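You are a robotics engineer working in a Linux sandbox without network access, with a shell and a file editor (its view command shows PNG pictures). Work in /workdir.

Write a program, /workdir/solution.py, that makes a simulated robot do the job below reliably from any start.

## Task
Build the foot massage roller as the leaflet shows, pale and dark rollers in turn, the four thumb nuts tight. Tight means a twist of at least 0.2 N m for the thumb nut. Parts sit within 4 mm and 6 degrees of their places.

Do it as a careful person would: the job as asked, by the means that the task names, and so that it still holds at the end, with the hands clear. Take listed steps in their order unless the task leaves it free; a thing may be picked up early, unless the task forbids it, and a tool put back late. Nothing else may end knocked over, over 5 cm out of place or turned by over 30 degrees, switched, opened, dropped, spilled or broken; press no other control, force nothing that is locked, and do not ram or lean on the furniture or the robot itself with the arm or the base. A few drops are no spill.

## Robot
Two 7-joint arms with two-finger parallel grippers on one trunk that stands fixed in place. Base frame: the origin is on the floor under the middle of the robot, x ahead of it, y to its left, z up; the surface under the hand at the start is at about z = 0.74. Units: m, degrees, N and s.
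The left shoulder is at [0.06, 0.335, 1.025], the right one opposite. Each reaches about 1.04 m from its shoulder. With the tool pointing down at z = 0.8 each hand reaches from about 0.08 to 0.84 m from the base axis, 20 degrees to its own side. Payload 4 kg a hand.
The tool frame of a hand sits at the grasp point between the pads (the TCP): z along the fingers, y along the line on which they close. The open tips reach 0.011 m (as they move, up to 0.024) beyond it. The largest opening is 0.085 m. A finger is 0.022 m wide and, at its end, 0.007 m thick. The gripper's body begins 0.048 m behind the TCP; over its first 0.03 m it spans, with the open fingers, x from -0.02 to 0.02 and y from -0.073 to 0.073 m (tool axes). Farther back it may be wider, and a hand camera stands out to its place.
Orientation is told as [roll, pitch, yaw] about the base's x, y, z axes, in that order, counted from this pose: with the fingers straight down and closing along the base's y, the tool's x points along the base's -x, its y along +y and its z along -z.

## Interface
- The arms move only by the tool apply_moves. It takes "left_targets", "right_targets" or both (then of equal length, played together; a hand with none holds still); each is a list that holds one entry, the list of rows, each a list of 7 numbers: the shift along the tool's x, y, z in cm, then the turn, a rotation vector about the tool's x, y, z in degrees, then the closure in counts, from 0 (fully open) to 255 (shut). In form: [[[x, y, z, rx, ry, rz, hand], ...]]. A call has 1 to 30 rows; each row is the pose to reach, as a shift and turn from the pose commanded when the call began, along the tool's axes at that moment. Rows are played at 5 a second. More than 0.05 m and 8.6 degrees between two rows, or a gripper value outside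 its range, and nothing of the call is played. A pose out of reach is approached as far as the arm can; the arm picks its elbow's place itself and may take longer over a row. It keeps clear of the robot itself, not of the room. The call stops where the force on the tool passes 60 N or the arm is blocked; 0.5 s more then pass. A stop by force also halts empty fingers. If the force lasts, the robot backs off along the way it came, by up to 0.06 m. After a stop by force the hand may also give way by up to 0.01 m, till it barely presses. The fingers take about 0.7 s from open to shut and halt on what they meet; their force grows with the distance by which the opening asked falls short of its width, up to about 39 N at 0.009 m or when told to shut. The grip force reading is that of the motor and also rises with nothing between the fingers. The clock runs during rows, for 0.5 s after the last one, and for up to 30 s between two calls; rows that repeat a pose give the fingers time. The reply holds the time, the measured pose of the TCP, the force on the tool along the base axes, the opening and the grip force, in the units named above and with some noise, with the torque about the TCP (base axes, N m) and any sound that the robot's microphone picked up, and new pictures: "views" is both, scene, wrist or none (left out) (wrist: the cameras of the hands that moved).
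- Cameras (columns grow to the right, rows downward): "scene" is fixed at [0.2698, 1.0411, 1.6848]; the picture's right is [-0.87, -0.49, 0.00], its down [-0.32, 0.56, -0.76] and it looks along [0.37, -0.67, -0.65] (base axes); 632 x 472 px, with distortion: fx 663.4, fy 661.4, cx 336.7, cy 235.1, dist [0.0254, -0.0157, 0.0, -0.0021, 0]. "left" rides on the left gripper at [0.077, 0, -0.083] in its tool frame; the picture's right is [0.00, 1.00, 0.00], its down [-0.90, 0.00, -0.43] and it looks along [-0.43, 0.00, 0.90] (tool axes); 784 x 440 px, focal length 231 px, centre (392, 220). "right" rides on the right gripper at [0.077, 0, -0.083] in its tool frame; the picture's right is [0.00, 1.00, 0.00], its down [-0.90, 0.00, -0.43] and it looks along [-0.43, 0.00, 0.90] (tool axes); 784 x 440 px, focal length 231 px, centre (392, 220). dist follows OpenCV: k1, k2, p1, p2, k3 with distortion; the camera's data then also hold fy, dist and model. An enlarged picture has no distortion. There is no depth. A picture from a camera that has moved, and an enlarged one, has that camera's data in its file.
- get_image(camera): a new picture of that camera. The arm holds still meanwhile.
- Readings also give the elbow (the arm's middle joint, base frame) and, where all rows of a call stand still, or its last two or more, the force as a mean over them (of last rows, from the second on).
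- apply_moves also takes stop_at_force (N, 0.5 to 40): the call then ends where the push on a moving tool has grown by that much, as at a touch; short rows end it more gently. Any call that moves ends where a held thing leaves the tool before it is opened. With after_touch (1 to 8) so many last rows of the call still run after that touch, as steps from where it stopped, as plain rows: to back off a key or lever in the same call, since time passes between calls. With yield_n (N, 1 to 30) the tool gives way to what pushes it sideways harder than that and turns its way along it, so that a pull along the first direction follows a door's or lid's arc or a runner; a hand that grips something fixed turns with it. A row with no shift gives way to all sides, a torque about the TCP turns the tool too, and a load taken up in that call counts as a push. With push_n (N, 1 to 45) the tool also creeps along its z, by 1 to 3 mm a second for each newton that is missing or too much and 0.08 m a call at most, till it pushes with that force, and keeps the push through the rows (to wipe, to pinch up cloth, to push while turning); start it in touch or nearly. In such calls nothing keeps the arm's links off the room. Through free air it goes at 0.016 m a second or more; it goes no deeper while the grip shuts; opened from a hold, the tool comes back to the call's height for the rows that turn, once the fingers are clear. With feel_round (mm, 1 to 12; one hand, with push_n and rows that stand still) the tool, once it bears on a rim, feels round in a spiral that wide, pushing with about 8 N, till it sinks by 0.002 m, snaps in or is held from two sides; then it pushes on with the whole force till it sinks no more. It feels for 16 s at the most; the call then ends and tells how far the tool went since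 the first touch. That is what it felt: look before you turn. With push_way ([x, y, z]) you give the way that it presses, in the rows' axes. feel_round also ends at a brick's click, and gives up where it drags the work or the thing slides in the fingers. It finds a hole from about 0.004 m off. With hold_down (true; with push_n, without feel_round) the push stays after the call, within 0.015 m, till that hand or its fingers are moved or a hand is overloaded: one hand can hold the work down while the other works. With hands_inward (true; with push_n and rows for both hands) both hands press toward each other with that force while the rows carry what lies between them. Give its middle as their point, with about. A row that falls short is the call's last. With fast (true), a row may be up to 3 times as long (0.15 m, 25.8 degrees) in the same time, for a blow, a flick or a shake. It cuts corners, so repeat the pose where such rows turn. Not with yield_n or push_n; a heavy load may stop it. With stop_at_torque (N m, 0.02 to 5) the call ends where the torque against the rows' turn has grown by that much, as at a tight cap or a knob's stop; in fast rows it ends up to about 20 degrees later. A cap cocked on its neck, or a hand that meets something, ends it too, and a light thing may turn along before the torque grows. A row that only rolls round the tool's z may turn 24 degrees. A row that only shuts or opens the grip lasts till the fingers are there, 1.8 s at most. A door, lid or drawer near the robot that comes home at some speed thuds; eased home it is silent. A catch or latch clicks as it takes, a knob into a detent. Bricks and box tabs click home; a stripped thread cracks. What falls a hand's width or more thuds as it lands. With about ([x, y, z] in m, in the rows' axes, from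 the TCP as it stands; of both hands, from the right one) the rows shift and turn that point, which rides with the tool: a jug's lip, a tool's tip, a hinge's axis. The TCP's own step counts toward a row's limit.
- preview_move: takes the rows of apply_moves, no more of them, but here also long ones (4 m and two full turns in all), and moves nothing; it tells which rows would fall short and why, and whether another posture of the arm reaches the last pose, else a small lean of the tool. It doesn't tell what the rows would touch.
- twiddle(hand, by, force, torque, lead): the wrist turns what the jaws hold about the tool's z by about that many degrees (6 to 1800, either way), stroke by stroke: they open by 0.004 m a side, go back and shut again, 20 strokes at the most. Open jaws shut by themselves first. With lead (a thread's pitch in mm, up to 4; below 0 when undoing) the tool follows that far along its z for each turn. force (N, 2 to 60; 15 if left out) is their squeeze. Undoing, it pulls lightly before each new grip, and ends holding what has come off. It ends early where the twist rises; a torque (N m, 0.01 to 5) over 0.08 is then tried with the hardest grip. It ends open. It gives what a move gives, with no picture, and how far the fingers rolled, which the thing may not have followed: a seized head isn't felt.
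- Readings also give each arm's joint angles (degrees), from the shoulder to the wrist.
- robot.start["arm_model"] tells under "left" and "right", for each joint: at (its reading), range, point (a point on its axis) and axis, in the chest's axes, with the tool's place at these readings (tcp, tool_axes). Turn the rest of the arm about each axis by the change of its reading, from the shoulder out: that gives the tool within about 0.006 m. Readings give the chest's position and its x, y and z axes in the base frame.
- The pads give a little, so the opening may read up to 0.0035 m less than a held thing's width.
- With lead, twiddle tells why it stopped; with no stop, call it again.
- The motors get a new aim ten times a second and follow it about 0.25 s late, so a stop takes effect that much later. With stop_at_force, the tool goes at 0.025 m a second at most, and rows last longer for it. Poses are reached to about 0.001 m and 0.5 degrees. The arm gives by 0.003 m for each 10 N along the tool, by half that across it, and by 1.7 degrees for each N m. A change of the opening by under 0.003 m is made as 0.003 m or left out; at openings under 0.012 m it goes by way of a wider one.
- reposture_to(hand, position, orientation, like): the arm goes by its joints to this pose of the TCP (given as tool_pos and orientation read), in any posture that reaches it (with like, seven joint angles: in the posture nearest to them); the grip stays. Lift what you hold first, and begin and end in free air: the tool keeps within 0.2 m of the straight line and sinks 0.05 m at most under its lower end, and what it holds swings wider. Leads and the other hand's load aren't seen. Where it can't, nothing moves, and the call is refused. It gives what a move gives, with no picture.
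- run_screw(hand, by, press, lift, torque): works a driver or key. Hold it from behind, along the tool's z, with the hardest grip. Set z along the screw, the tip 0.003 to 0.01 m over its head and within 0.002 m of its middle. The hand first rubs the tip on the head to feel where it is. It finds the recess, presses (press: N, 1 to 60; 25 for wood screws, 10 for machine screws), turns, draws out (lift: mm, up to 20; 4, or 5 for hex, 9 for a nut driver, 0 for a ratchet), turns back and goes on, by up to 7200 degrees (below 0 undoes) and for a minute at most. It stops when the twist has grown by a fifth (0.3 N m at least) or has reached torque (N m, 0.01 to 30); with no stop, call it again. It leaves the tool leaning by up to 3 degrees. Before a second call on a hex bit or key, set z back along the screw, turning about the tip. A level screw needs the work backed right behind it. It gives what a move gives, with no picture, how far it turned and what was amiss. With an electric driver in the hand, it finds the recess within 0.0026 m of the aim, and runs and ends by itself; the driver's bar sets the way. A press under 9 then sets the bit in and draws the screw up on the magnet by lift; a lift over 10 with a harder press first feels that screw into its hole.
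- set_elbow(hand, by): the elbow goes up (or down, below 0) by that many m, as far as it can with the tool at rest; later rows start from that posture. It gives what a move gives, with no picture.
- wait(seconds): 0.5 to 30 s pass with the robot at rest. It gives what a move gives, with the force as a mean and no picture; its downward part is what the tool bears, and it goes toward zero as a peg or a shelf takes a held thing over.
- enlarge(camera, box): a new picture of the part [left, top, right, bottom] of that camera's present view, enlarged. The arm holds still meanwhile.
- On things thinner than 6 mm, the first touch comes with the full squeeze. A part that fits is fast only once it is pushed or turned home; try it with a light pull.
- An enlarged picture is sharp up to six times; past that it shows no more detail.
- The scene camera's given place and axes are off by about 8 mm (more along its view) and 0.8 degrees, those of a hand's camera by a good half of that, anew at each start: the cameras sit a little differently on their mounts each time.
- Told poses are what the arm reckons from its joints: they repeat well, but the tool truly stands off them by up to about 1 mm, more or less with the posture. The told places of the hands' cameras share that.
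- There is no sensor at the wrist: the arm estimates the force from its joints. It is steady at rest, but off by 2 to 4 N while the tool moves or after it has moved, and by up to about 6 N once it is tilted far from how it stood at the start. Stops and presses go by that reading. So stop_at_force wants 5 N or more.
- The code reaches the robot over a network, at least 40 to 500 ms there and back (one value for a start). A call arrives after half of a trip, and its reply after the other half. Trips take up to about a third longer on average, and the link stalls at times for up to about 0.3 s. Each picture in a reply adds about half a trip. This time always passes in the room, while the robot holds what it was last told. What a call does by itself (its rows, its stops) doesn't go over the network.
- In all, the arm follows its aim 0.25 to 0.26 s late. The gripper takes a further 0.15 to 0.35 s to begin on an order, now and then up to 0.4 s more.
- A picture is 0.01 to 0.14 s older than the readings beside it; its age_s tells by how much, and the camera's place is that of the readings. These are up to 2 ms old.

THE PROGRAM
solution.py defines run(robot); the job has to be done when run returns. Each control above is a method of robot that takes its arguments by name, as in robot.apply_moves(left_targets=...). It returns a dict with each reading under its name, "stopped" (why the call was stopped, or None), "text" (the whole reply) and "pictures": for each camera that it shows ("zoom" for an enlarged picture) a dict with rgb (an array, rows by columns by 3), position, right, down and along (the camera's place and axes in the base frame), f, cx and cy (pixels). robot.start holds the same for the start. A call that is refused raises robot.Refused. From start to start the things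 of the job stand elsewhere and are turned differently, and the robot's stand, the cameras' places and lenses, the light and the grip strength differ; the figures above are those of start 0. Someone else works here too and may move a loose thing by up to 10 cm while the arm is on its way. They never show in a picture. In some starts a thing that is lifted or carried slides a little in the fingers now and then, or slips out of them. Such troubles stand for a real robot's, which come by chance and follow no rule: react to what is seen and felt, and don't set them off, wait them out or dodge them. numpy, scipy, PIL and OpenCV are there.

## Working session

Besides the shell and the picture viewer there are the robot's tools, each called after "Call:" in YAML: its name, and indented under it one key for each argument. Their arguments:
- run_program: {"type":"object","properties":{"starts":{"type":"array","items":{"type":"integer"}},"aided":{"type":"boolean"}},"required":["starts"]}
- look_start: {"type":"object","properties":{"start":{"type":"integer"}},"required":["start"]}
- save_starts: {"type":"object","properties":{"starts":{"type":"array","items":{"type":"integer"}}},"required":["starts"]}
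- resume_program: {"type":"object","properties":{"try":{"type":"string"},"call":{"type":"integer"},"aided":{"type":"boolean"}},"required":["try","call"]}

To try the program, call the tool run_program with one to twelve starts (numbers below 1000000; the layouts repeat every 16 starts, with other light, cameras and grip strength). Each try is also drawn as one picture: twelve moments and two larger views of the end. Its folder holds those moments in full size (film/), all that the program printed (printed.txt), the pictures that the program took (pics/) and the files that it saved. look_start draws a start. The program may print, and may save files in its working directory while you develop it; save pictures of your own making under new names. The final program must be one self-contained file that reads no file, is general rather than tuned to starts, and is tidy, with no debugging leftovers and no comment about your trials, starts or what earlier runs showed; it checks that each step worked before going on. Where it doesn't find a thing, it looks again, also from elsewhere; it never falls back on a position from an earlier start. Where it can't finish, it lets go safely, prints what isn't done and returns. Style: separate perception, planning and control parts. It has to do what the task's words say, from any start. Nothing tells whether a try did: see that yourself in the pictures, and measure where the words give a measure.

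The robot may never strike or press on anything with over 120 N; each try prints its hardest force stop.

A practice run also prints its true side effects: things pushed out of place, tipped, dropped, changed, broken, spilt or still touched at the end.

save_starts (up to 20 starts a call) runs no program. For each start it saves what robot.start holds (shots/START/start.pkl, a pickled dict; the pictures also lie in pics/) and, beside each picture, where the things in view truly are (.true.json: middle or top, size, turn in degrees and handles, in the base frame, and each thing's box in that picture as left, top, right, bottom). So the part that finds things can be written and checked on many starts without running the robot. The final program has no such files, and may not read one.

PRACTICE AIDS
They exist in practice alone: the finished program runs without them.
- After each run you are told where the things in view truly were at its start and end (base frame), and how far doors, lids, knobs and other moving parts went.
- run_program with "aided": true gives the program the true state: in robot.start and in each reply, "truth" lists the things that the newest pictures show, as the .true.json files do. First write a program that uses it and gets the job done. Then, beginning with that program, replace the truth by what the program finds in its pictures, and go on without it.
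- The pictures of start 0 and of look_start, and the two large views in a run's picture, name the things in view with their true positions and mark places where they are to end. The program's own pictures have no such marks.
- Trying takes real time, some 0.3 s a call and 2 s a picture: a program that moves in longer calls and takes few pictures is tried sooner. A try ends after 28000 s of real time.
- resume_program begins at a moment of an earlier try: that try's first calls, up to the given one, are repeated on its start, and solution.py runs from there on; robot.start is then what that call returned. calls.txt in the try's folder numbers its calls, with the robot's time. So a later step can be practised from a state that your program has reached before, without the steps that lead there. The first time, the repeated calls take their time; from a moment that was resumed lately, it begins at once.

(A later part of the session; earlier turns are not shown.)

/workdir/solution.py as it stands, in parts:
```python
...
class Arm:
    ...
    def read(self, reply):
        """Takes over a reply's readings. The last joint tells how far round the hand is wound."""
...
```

Call:
run_program:
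  starts: [238,239,240,241,242,243,244,245,246,247,248,249]

```text
start 238: the program ran to its end; ended at 2224 s after 874 calls; force stops 0; side effects: none; picture: runs/049_start238/film.png
truly, at the start (base frame, m): roller base middle [0.727, 0.049, 0.775], turned -88.0 degrees; notched bar middle [0.723, 0.233, 0.755], turned -4.0 degrees; top rail middle [0.713, 0.382, 0.746], turned 5.0 degrees; notched bar middle [0.752, 0.305, 0.755], turned 8.0 degrees; top rail middle [0.784, 0.45, 0.746], turned 3.0 degrees; ribbed roller middle [0.777, -0.202, 0.762], turned -122.0 degrees; studded roller middle [0.698, -0.329, 0.762], turned -122.0 degrees; ribbed roller middle [0.751, -0.244, 0.762], turned -122.0 degrees; studded roller middle [0.671, -0.371, 0.762], turned -122.0 degrees; ribbed roller middle [0.724, -0.286, 0.762], turned -122.0 degrees; thumb nut middle [0.582, 0.149, 0.747], turned 156.0 degrees; thumb nut middle [0.583, 0.089, 0.747], turned -167.0 degrees; thumb nut middle [0.592, 0.042, 0.747], turned 161.0 degrees; thumb nut middle [0.611, -0.071, 0.747], turned 156.0 degrees
truly, at the end (base frame, m): roller base middle [0.674, 0.054, 0.775], turned -89.0 degrees; notched bar middle [0.735, 0.055, 0.773], turned -89.0 degrees; top rail middle [0.734, 0.056, 0.794], turned -89.0 degrees; notched bar middle [0.614, 0.054, 0.773], turned -89.0 degrees; top rail middle [0.615, 0.052, 0.794], turned -89.0 degrees; ribbed roller middle [0.671, 0.154, 0.782], turned -89.0 degrees; studded roller middle [0.673, 0.104, 0.782], turned -89.0 degrees; ribbed roller middle [0.674, 0.054, 0.782], turned -90.0 degrees; studded roller middle [0.675, 0.004, 0.782], turned -89.0 degrees; ribbed roller middle [0.676, -0.045, 0.782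], turned -89.0 degrees; thumb nut middle [0.731, 0.184, 0.807], turned 82.0 degrees; thumb nut middle [0.611, 0.181, 0.807], turned 108.0 degrees; thumb nut middle [0.617, -0.075, 0.807], turned -106.0 degrees; thumb nut middle [0.737, -0.072, 0.807], turned -161.0 degrees; roller rest middle [0.724, -0.286, 0.746], turned -122.0 degrees
far rail: the rail part is not where it was
near right nut: the fingers have lost the nut
The foot massage roller is built.

start 239: the program ran to its end; ended at 2009 s after 863 calls; force stops 0; side effects: none; picture: runs/049_start239/film.png
truly, at the start (base frame, m): roller base middle [0.798, 0.05, 0.775], turned -84.0 degrees; notched bar middle [0.753, 0.267, 0.755], turned 4.0 degrees; top rail middle [0.736, 0.384, 0.746], turned -1.0 degrees; notched bar middle [0.73, 0.336, 0.755], turned 0.0 degrees; top rail middle [0.683, 0.456, 0.746], turned -12.0 degrees; ribbed roller middle [0.603, -0.171, 0.762], turned -59.0 degrees; studded roller middle [0.679, -0.3, 0.762], turned -59.0 degrees; ribbed roller middle [0.628, -0.214, 0.762], turned -59.0 degrees; studded roller middle [0.705, -0.343, 0.762], turned -59.0 degrees; ribbed roller middle [0.654, -0.257, 0.762], turned -59.0 degrees; thumb nut middle [0.61, 0.198, 0.747], turned 147.0 degrees; thumb nut middle [0.671, 0.08, 0.747], turned 174.0 degrees; thumb nut middle [0.603, 0.004, 0.747], turned -164.0 degrees; thumb nut middle [0.647, -0.066, 0.747], turned 158.0 degrees; roller rest middle [0.654, -0.257, 0.746], turned -59.0 degrees
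truly, at the end (base frame, m): roller base middle [0.65, 0.051, 0.775], turned -90.0 degrees; notched bar middle [0.71, 0.051, 0.773], turned -90.0 degrees; top rail middle [0.71, 0.051, 0.794], turned -90.0 degrees; notched bar middle [0.589, 0.05, 0.773], turned -90.0 degrees; top rail middle [0.59, 0.05, 0.794], turned -90.0 degrees; ribbed roller middle [0.65, 0.151, 0.782], turned -90.0 degrees; studded roller middle [0.65, 0.101, 0.782], turned -90.0 degrees; ribbed roller middle [0.649, 0.051, 0.782], turned -90.0 degrees; studded roller middle [0.65, 0.001, 0.782], turned -90.0 degrees; ribbed roller middle [0.649, -0.049, 0.782], turned -89.0 degrees; thumb nut middle [0.71, 0.179, 0.807], turned 89.0 degrees; thumb nut middle [0.59, 0.179, 0.807], turned 86.0 degrees; thumb nut middle [0.589, -0.077, 0.807], turned -134.0 degrees; thumb nut middle [0.709, -0.077, 0.807], turned 158.0 degrees; roller rest middle [0.654, -0.257, 0.746], turned -59.0 degrees
The foot massage roller is built.

start 240: the program ran to its end; ended at 2333 s after 877 calls; force stops 0; side effects: none; picture: runs/049_start240/film.png
truly, at the start (base frame, m): roller base middle [0.767, 0.057, 0.775], turned -82.0 degrees; notched bar middle [0.675, 0.272, 0.755], turned -2.0 degrees; top rail middle [0.735, 0.387, 0.746], turned 1.0 degrees; notched bar middle [0.678, 0.333, 0.755], turned -1.0 degrees; top rail middle [0.72, 0.475, 0.746], turned -10.0 degrees; ribbed roller middle [0.714, -0.171, 0.762], turned -68.0 degrees; studded roller middle [0.771, -0.31, 0.762], turned -68.0 degrees; ribbed roller middle [0.733, -0.217, 0.762], turned -68.0 degrees; studded roller middle [0.789, -0.356, 0.762], turned -68.0 degrees; ribbed roller middle [0.752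, -0.264, 0.762], turned -68.0 degrees; thumb nut middle [0.594, 0.151, 0.747], turned -168.0 degrees; thumb nut middle [0.632, 0.067, 0.747], turned 177.0 degrees; thumb nut middle [0.604, 0.01, 0.747], turned -162.0 degrees; thumb nut middle [0.545, 0.075, 0.747], turned -159.0 degrees; roller rest middle [0.752, -0.264, 0.746], turned -68.0 degrees
truly, at the end (base frame, m): roller base middle [0.646, 0.061, 0.775], turned -89.0 degrees; notched bar middle [0.706, 0.063, 0.773], turned -89.0 degrees; top rail middle [0.705, 0.062, 0.794], turned -89.0 degrees; notched bar middle [0.586, 0.059, 0.773], turned -88.0 degrees; top rail middle [0.586, 0.059, 0.794], turned -89.0 degrees; ribbed roller middle [0.643, 0.161, 0.782], turned -88.0 degrees; studded roller middle [0.644, 0.111, 0.782], turned -89.0 degrees; ribbed roller middle [0.646, 0.061, 0.782], turned -88.0 degrees; studded roller middle [0.647, 0.011, 0.782], turned -88.0 degrees; ribbed roller middle [0.648, -0.039, 0.782], turned -88.0 degrees; thumb nut middle [0.703, 0.19, 0.807], turned 111.0 degrees; thumb nut middle [0.709, -0.066, 0.807], turned -102.0 degrees; thumb nut middle [0.589, -0.069, 0.807], turned -130.0 degrees; thumb nut middle [0.583, 0.187, 0.807], turned 86.0 degrees; roller rest middle [0.752, -0.264, 0.746], turned -68.0 degrees
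near bar: the bar part is not where it was
The foot massage roller is built.

start 241: the program ran to its end; ended at 1821 s after 657 calls; force stops 0; side effects: none; picture: runs/049_start241/film.png
truly, at the start (base frame, m): roller base middle [0.77, 0.065, 0.775], turned -100.0 degrees; notched bar middle [0.73, 0.262, 0.755], turned 1.0 degrees; top rail middle [0.767, 0.387, 0.746], turned 0.0 degrees; notched bar middle [0.773, 0.32, 0.755], turned 3.0 degrees; top rail middle [0.693, 0.471, 0.746], turned 2.0 degrees; ribbed roller middle [0.633, -0.151, 0.762], turned -65.0 degrees; studded roller middle [0.695, -0.287, 0.762], turned -65.0 degrees; ribbed roller middle [0.653, -0.196, 0.762], turned -65.0 degrees; studded roller middle [0.716, -0.332, 0.762], turned -65.0 degrees; ribbed roller middle [0.674, -0.242, 0.762], turned -65.0 degrees; thumb nut middle [0.605, 0.198, 0.747], turned 163.0 degrees; thumb nut middle [0.611, 0.126, 0.747], turned -179.0 degrees; thumb nut middle [0.591, 0.064, 0.747], turned 148.0 degrees; thumb nut middle [0.586, -0.04, 0.747], turned 176.0 degrees; roller rest middle [0.674, -0.242, 0.746], turned -65.0 degrees
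truly, at the end (base frame, m): roller base middle [0.648, 0.059, 0.775], turned -90.0 degrees; notched bar middle [0.709, 0.058, 0.773], turned -90.0 degrees; top rail middle [0.708, 0.06, 0.794], turned -90.0 degrees; notched bar middle [0.589, 0.058, 0.773], turned -90.0 degrees; top rail middle [0.589, 0.058, 0.794], turned -90.0 degrees; ribbed roller middle [0.648, 0.159, 0.782], turned -90.0 degrees; studded roller middle [0.649, 0.109, 0.782], turned -90.0 degrees; ribbed roller middle [0.649, 0.059, 0.782], turned -90.0 degrees; studded roller middle [0.649, 0.009, 0.782], turned -90.0 degrees; ribbed roller middle [0.649, -0.042, 0.782], turned -90.0 degrees; thumb nut middle [0.708, 0.187, 0.807], turned 82.0 degrees; thumb nut middle [0.588, 0.187, 0.807], turned 93.0 degrees; thumb nut middle [0.589, -0.069, 0.807], turned -122.0 degrees; thumb nut middle [0.709, -0.069, 0.807], turned -154.0 degrees; roller rest middle [0.674, -0.242, 0.746], turned -65.0 degrees
near bar: the bar part is not where it was
far rail: the rail part slipped out
The foot massage roller is built.

start 242: the program ran to its end; ended at 2252 s after 876 calls; force stops 0; side effects: none; picture: runs/049_start242/film.png
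truly, at the start (base frame, m): roller base middle [0.801, 0.067, 0.775], turned -93.0 degrees; notched bar middle [0.715, 0.252, 0.755], turned 3.0 degrees; top rail middle [0.783, 0.382, 0.746], turned -1.0 degrees; notched bar middle [0.709, 0.316, 0.755], turned -7.0 degrees; top rail middle [0.745, 0.483, 0.746], turned -1.0 degrees; ribbed roller middle [0.752, -0.159, 0.762], turned -89.0 degrees; studded roller middle [0.755, -0.309, 0.762], turned -89.0 degrees; ribbed roller middle [0.753, -0.209, 0.762], turned -89.0 degrees; studded roller middle [0.756, -0.359, 0.762], turned -89.0 degrees; ribbed roller middle [0.754, -0.259, 0.762], turned -89.0 degrees; thumb nut middle [0.668, 0.07, 0.747], turned -172.0 degrees; thumb nut middle [0.676, -0.025, 0.747], turned 175.0 degrees; thumb nut middle [0.616, 0.018, 0.747], turned 154.0 degrees; thumb nut middle [0.612, -0.054, 0.747], turned -148.0 degrees
truly, at the end (base frame, m): roller base middle [0.648, 0.05, 0.775], turned -90.0 degrees; notched bar middle [0.708, 0.05, 0.773], turned -89.0 degrees; top rail middle [0.707, 0.051, 0.794], turned -90.0 degrees; notched bar middle [0.588, 0.049, 0.773], turned -90.0 degrees; top rail middle [0.588, 0.049, 0.794], turned -90.0 degrees; ribbed roller middle [0.647, 0.149, 0.782], turned -90.0 degrees; studded roller middle [0.648, 0.099, 0.782], turned -89.0 degrees; ribbed roller middle [0.648, 0.05, 0.782], turned -89.0 degrees; studded roller middle [0.649, 0.0, 0.782], turned -90.0 degrees; ribbed roller middle [0.648, -0.051, 0.782], turned -89.0 degrees; thumb nut middle [0.707, 0.179, 0.807], turned 104.0 degrees; thumb nut middle [0.709, -0.077, 0.807], turned -168.0 degrees; thumb nut middle [0.587, 0.178, 0.807], turned 8.0 degrees; thumb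 nut middle [0.589, -0.078, 0.807], turned -114.0 degrees; roller rest middle [0.754, -0.259, 0.746], turned -89.0 degrees
dark roller in notch 2: the dark roller in notch 2 does not sit in its place
The foot massage roller is built.

start 243: the program ran to its end; ended at 1726 s after 656 calls; force stops 0; side effects: none; picture: runs/049_start243/film.png
truly, at the start (base frame, m): roller base middle [0.759, 0.071, 0.775], turned -97.0 degrees; notched bar middle [0.704, 0.268, 0.755], turned 4.0 degrees; top rail middle [0.738, 0.372, 0.746], turned 2.0 degrees; notched bar middle [0.73, 0.315, 0.755], turned 0.0 degrees; top rail middle [0.678, 0.437, 0.746], turned 8.0 degrees; ribbed roller middle [0.694, -0.156, 0.762], turned -88.0 degrees; studded roller middle [0.699, -0.305, 0.762], turned -88.0 degrees; ribbed roller middle [0.696, -0.205, 0.762], turned -88.0 degrees; studded roller middle [0.7, -0.355, 0.762], turned -88.0 degrees; ribbed roller middle [0.697, -0.255, 0.762], turned -88.0 degrees; thumb nut middle [0.565, 0.129, 0.747], turned 149.0 degrees; thumb nut middle [0.617, 0.139, 0.747], turned -159.0 degrees; thumb nut middle [0.604, 0.03, 0.747], turned 157.0 degrees; thumb nut middle [0.61, -0.029, 0.747], turned -168.0 degrees; roller rest middle [0.697, -0.255, 0.746], turned -88.0 degrees
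truly, at the end (base frame, m): roller base middle [0.649, 0.059, 0.775], turned -90.0 degrees; notched bar middle [0.71, 0.059, 0.773], turned -90.0 degrees; top rail middle [0.71, 0.059, 0.794], turned -90.0 degrees; notched bar middle [0.59, 0.06, 0.773], turned -90.0 degrees; top rail middle [0.589, 0.059, 0.794], turned -90.0 degrees; ribbed roller middle [0.65, 0.16, 0.782], turned -90.0 degrees; studded roller middle [0.65, 0.11, 0.782], turned -90.0 degrees; ribbed roller middle [0.651, 0.06, 0.782], turned -90.0 degrees; studded roller middle [0.65, 0.01, 0.782], turned -90.0 degrees; ribbed roller middle [0.649, -0.04, 0.782], turned -90.0 degrees; thumb nut middle [0.59, 0.188, 0.807], turned 63.0 degrees; thumb nut middle [0.71, 0.187, 0.807], turned 128.0 degrees; thumb nut middle [0.589, -0.068, 0.807], turned -171.0 degrees; thumb nut middle [0.709, -0.069, 0.807], turned -137.0 degrees; roller rest middle [0.697, -0.255, 0.746], turned -88.0 degrees
far bar: the bar part is not where it was
near bar: the bar part is not where it was
The foot massage roller is built.

start 244: the program ran to its end; ended at 1899 s after 693 calls; force stops 0; side effects: none; picture: runs/049_start244/film.png
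truly, at the start (base frame, m): roller base middle [0.761, 0.057, 0.775], turned -95.0 degrees; notched bar middle [0.68, 0.267, 0.755], turned 3.0 degrees; top rail middle [0.756, 0.387, 0.746], turned 1.0 degrees; notched bar middle [0.72, 0.318, 0.755], turned 2.0 degrees; top rail middle [0.75, 0.447, 0.746], turned 2.0 degrees; ribbed roller middle [0.665, -0.183, 0.762], turned -83.0 degrees; studded roller middle [0.684, -0.331, 0.762], turned -83.0 degrees; ribbed roller middle [0.671, -0.232, 0.762], turned -83.0 degrees; studded roller middle [0.69, -0.381, 0.762], turned -83.0 degrees; ribbed roller middle [0.677, -0.282, 0.762], turned -83.0 degrees; thumb nut middle [0.569, 0.061, 0.747], turned 171.0 degrees; thumb nut middle [0.631, 0.131, 0.747], turned -171.0 degrees; thumb nut middle [0.624, 0.017, 0.747], turned -176.0 degrees; thumb nut middle [0.628, -0.091, 0.747], turned 162.0 degrees; roller rest middle [0.677, -0.282, 0.746], turned -83.0 degrees
truly, at the end (base frame, m): roller base middle [0.659, 0.029, 0.775], turned -90.0 degrees; notched bar middle [0.719, 0.029, 0.773], turned -89.0 degrees; top rail middle [0.719, 0.028, 0.794], turned -90.0 degrees; notched bar middle [0.6, 0.029, 0.773], turned -90.0 degrees; top rail middle [0.6, 0.028, 0.794], turned -90.0 degrees; ribbed roller middle [0.659, 0.129, 0.782], turned -90.0 degrees; studded roller middle [0.659, 0.079, 0.782], turned -90.0 degrees; ribbed roller middle [0.66, 0.029, 0.782], turned -89.0 degrees; studded roller middle [0.66, -0.021, 0.782], turned -90.0 degrees; ribbed roller middle [0.66, -0.071, 0.782], turned -90.0 degrees; thumb nut middle [0.599, 0.156, 0.807], turned 75.0 degrees; thumb nut middle [0.719, 0.157, 0.807], turned 96.0 degrees; thumb nut middle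 [0.6, -0.1, 0.807], turned -151.0 degrees; thumb nut middle [0.72, -0.099, 0.807], turned 160.0 degrees; roller rest middle [0.677, -0.282, 0.746], turned -83.0 degrees
pale roller in notch 5: the pale part slipped out
pale roller in notch 5: the pale part slipped out
dark roller in notch 2: the dark part slipped out
The foot massage roller is built.

start 245: the program ran to its end; ended at 1664 s after 666 calls; force stops 0; side effects: none; picture: runs/049_start245/film.png
truly, at the start (base frame, m): roller base middle [0.795, 0.071, 0.775], turned -102.0 degrees; notched bar middle [0.75, 0.263, 0.755], turned 1.0 degrees; top rail middle [0.77, 0.366, 0.746], turned 2.0 degrees; notched bar middle [0.703, 0.305, 0.755], turned 0.0 degrees; top rail middle [0.736, 0.453, 0.746], turned 11.0 degrees; ribbed roller middle [0.708, -0.159, 0.762], turned -75.0 degrees; studded roller middle [0.746, -0.304, 0.762], turned -75.0 degrees; ribbed roller middle [0.721, -0.208, 0.762], turned -75.0 degrees; studded roller middle [0.759, -0.353, 0.762], turned -75.0 degrees; ribbed roller middle [0.733, -0.256, 0.762], turned -75.0 degrees; thumb nut middle [0.626, 0.203, 0.747], turned 156.0 degrees; thumb nut middle [0.643, 0.134, 0.747], turned -163.0 degrees; thumb nut middle [0.608, 0.019, 0.747], turned -163.0 degrees; thumb nut middle [0.563, 0.077, 0.747], turned 164.0 degrees; roller rest middle [0.733, -0.256, 0.746], turned -75.0 degrees
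truly, at the end (base frame, m): roller base middle [0.651, 0.06, 0.775], turned -90.0 degrees; notched bar middle [0.711, 0.06, 0.773], turned -90.0 degrees; top rail middle [0.711, 0.059, 0.794], turned -90.0 degrees; notched bar middle [0.591, 0.06, 0.773], turned -90.0 degrees; top rail middle [0.591, 0.06, 0.794], turned -90.0 degrees; ribbed roller middle [0.651, 0.16, 0.782], turned -90.0 degrees; studded roller middle [0.652, 0.11, 0.782], turned -90.0 degrees; ribbed roller middle [0.65, 0.06, 0.782], turned -90.0 degrees; studded roller middle [0.651, 0.01, 0.782], turned -90.0 degrees; ribbed roller middle [0.65, -0.04, 0.782], turned -89.0 degrees; thumb nut middle [0.711, 0.188, 0.807], turned 127.0 degrees; thumb nut middle [0.591, 0.188, 0.807], turned 105.0 degrees; thumb nut middle [0.71, -0.068, 0.807], turned -135.0 degrees; thumb nut middle [0.59, -0.068, 0.807], turned -108.0 degrees; roller rest middle [0.733, -0.256, 0.746], turned -75.0 degrees
far rail: the rail part slipped out
far rail: the rail part slipped out
The foot massage roller is built.

start 246: the program ran to its end; ended at 1662 s after 630 calls; force stops 0; side effects: none; picture: runs/049_start246/film.png
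truly, at the start (base frame, m): roller base middle [0.795, 0.033, 0.775], turned -97.0 degrees; notched bar middle [0.67, 0.23, 0.755], turned 3.0 degrees; top rail middle [0.734, 0.345, 0.746], turned -5.0 degrees; notched bar middle [0.776, 0.282, 0.755], turned -1.0 degrees; top rail middle [0.814, 0.413, 0.746], turned -2.0 degrees; ribbed roller middle [0.64, -0.202, 0.762], turned -68.0 degrees; studded roller middle [0.695, -0.341, 0.762], turned -68.0 degrees; ribbed roller middle [0.658, -0.248, 0.762], turned -68.0 degrees; studded roller middle [0.714, -0.388, 0.762], turned -68.0 degrees; ribbed roller middle [0.677, -0.295, 0.762], turned -68.0 degrees; thumb nut middle [0.646, 0.141, 0.747], turned 177.0 degrees; thumb nut middle [0.586, 0.125, 0.747], turned -168.0 degrees; thumb nut middle [0.665, 0.013, 0.747], turned -169.0 degrees; thumb nut middle [0.591, -0.002, 0.747], turned 143.0 degrees; roller rest middle [0.677, -0.295, 0.746], turned -68.0 degrees
truly, at the end (base frame, m): roller base middle [0.66, 0.029, 0.775], turned -90.0 degrees; notched bar middle [0.72, 0.028, 0.773], turned -90.0 degrees; top rail middle [0.72, 0.029, 0.794], turned -90.0 degrees; notched bar middle [0.6, 0.03, 0.773], turned -90.0 degrees; top rail middle [0.6, 0.029, 0.794], turned -90.0 degrees; ribbed roller middle [0.661, 0.13, 0.782], turned -91.0 degrees; studded roller middle [0.661, 0.079, 0.782], turned -91.0 degrees; ribbed roller middle [0.659, 0.029, 0.782], turned -91.0 degrees; studded roller middle [0.66, -0.021, 0.782], turned -91.0 degrees; ribbed roller middle [0.659, -0.071, 0.782], turned -91.0 degrees; thumb nut middle [0.601, 0.158, 0.807], turned 91.0 degrees; thumb nut middle [0.721, 0.157, 0.807], turned 104.0 degrees; thumb nut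 middle [0.719, -0.099, 0.807], turned -138.0 degrees; thumb nut middle [0.599, -0.098, 0.807], turned 173.0 degrees; roller rest middle [0.677, -0.295, 0.746], turned -68.0 degrees
The foot massage roller is built.

start 247: the program ran to its end; ended at 1862 s after 643 calls; force stops 0; side effects: none; picture: runs/049_start247/film.png
truly, at the start (base frame, m): roller base middle [0.797, 0.047, 0.775], turned -110.0 degrees; notched bar middle [0.756, 0.254, 0.755], turned -5.0 degrees; top rail middle [0.741, 0.394, 0.746], turned 1.0 degrees; notched bar middle [0.715, 0.317, 0.755], turned 0.0 degrees; top rail middle [0.81, 0.466, 0.746], turned -3.0 degrees; ribbed roller middle [0.737, -0.184, 0.762], turned -98.0 degrees; studded roller middle [0.715, -0.333, 0.762], turned -98.0 degrees; ribbed roller middle [0.73, -0.234, 0.762], turned -98.0 degrees; studded roller middle [0.708, -0.382, 0.762], turned -98.0 degrees; ribbed roller middle [0.722, -0.283, 0.762], turned -98.0 degrees; thumb nut middle [0.606, 0.134, 0.747], turned -168.0 degrees; thumb nut middle [0.566, 0.057, 0.747], turned -175.0 degrees; thumb nut middle [0.62, 0.085, 0.747], turned -157.0 degrees; thumb nut middle [0.63, -0.065, 0.747], turned 179.0 degrees; roller rest middle [0.722, -0.283, 0.746], turned -98.0 degrees
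truly, at the end (base frame, m): roller base middle [0.659, 0.029, 0.775], turned -90.0 degrees; notched bar middle [0.719, 0.03, 0.773], turned -90.0 degrees; top rail middle [0.718, 0.029, 0.794], turned -90.0 degrees; notched bar middle [0.599, 0.03, 0.773], turned -90.0 degrees; top rail middle [0.599, 0.029, 0.794], turned -90.0 degrees; ribbed roller middle [0.66, 0.13, 0.782], turned -90.0 degrees; studded roller middle [0.659, 0.08, 0.782], turned -90.0 degrees; ribbed roller middle [0.659, 0.03, 0.782], turned -90.0 degrees; studded roller middle [0.659, -0.019, 0.782], turned -90.0 degrees; ribbed roller middle [0.658, -0.07, 0.782], turned -90.0 degrees; thumb nut middle [0.719, 0.157, 0.807], turned 107.0 degrees; thumb nut middle [0.599, 0.158, 0.807], turned 101.0 degrees; thumb nut middle [0.598, -0.098, 0.807], turned -108.0 degrees; thumb nut middle [0.718, -0.099, 0.807], turned -147.0 degrees; roller rest middle [0.722, -0.283, 0.746], turned -98.0 degrees
near bar: the bar part slipped out
The foot massage roller is built.

start 248: the program ran to its end; ended at 1666 s after 670 calls; force stops 0; side effects: none; picture: runs/049_start248/film.png
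truly, at the start (base frame, m): roller base middle [0.783, 0.033, 0.775], turned -90.0 degrees; notched bar middle [0.686, 0.224, 0.755], turned -4.0 degrees; top rail middle [0.713, 0.368, 0.746], turned 1.0 degrees; notched bar middle [0.708, 0.312, 0.755], turned -2.0 degrees; top rail middle [0.671, 0.461, 0.746], turned -17.0 degrees; ribbed roller middle [0.758, -0.177, 0.762], turned -83.0 degrees; studded roller middle [0.775, -0.326, 0.762], turned -83.0 degrees; ribbed roller middle [0.764, -0.227, 0.762], turned -83.0 degrees; studded roller middle [0.781, -0.376, 0.762], turned -83.0 degrees; ribbed roller middle [0.77, -0.277, 0.762], turned -83.0 degrees; thumb nut middle [0.599, 0.162, 0.747], turned 171.0 degrees; thumb nut middle [0.599, 0.07, 0.747], turned 147.0 degrees; thumb nut middle [0.625, -0.092, 0.747], turned 172.0 degrees; thumb nut middle [0.584, -0.037, 0.747], turned -161.0 degrees; roller rest middle [0.77, -0.277, 0.746], turned -83.0 degrees
truly, at the end (base frame, m): roller base middle [0.659, 0.03, 0.775], turned -89.0 degrees; notched bar middle [0.719, 0.031, 0.773], turned -89.0 degrees; top rail middle [0.719, 0.031, 0.794], turned -89.0 degrees; notched bar middle [0.599, 0.029, 0.773], turned -89.0 degrees; top rail middle [0.6, 0.03, 0.794], turned -89.0 degrees; ribbed roller middle [0.658, 0.13, 0.782], turned -90.0 degrees; studded roller middle [0.659, 0.081, 0.782], turned -89.0 degrees; ribbed roller middle [0.659, 0.03, 0.782], turned -89.0 degrees; studded roller middle [0.66, -0.019, 0.782], turned -89.0 degrees; ribbed roller middle [0.66, -0.069, 0.782], turned -89.0 degrees; thumb nut middle [0.717, 0.159, 0.807], turned 94.0 degrees; thumb nut middle [0.597, 0.158, 0.807], turned -34.0 degrees; thumb nut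 middle [0.721, -0.097, 0.807], turned 140.0 degrees; thumb nut middle [0.601, -0.098, 0.807], turned -132.0 degrees; roller rest middle [0.77, -0.277, 0.746], turned -83.0 degrees
far bar: the nut part slipped out
far bar: the nut part is not where it was
far bar: the bar part slipped out
far rail: the rail part slipped out
The foot massage roller is built.

start 249: the program ran to its end; ended at 2151 s after 926 calls; force stops 0; side effects: none; picture: runs/049_start249/film.png
truly, at the start (base frame, m): roller base middle [0.747, 0.033, 0.775], turned -85.0 degrees; notched bar middle [0.718, 0.24, 0.755], turned -11.0 degrees; top rail middle [0.8, 0.39, 0.746], turned 1.0 degrees; notched bar middle [0.768, 0.325, 0.755], turned -4.0 degrees; top rail middle [0.776, 0.468, 0.746], turned 3.0 degrees; ribbed roller middle [0.746, -0.186, 0.762], turned -92.0 degrees; studded roller middle [0.742, -0.336, 0.762], turned -92.0 degrees; ribbed roller middle [0.745, -0.236, 0.762], turned -92.0 degrees; studded roller middle [0.74, -0.386, 0.762], turned -92.0 degrees; ribbed roller middle [0.743, -0.286, 0.762], turned -92.0 degrees; thumb nut middle [0.558, 0.041, 0.747], turned 173.0 degrees; thumb nut middle [0.588, 0.094, 0.747], turned 173.0 degrees; thumb nut middle [0.629, 0.02, 0.747], turned 168.0 degrees; thumb nut middle [0.629, -0.067, 0.747], turned 179.0 degrees
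truly, at the end (base frame, m): roller base middle [0.66, 0.03, 0.775], turned -90.0 degrees; notched bar middle [0.72, 0.029, 0.773], turned -90.0 degrees; top rail middle [0.72, 0.03, 0.794], turned -90.0 degrees; notched bar middle [0.6, 0.03, 0.773], turned -90.0 degrees; top rail middle [0.6, 0.03, 0.794], turned -91.0 degrees; ribbed roller middle [0.66, 0.13, 0.782], turned -90.0 degrees; studded roller middle [0.661, 0.08, 0.782], turned -91.0 degrees; ribbed roller middle [0.66, 0.03, 0.782], turned -90.0 degrees; studded roller middle [0.659, -0.02, 0.782], turned -91.0 degrees; ribbed roller middle [0.659, -0.07, 0.782], turned -91.0 degrees; thumb nut middle [0.6, 0.158, 0.807], turned 137.0 degrees; thumb nut middle [0.72, 0.158, 0.807], turned 86.0 degrees; thumb nut middle [0.599, -0.098, 0.807], turned -163.0 degrees; thumb nut middle [0.719, -0.098, 0.807], turned -163.0 degrees; roller rest middle [0.743, -0.286, 0.746], turned -92.0 degrees
far rail: the rail part slipped out
near left nut: the nut part slipped out
near right nut: the nut part slipped out
The foot massage roller is built.
```

```bash
cd /workdir && cmp solution.py tmp/final_v2.py && echo identical && python -c "import ast;ast.parse(open('solution.py').read());print('parses')" && wc -l solution.py && grep -nE "open\(|truth|imwrite|pickle|np\.load|np\.save" solution.py; ls
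```

```text
identical
parses
1761 solution.py
build.sh
devlib.py
exp.py
mont.py
pics
replay.py
runs
shots
solution.py
src
src_bak_ctx4
src_bak_ctx5
src_bak_ctx6
src_bak_ctx7
src_bak_ctx8
start0
tmp
```

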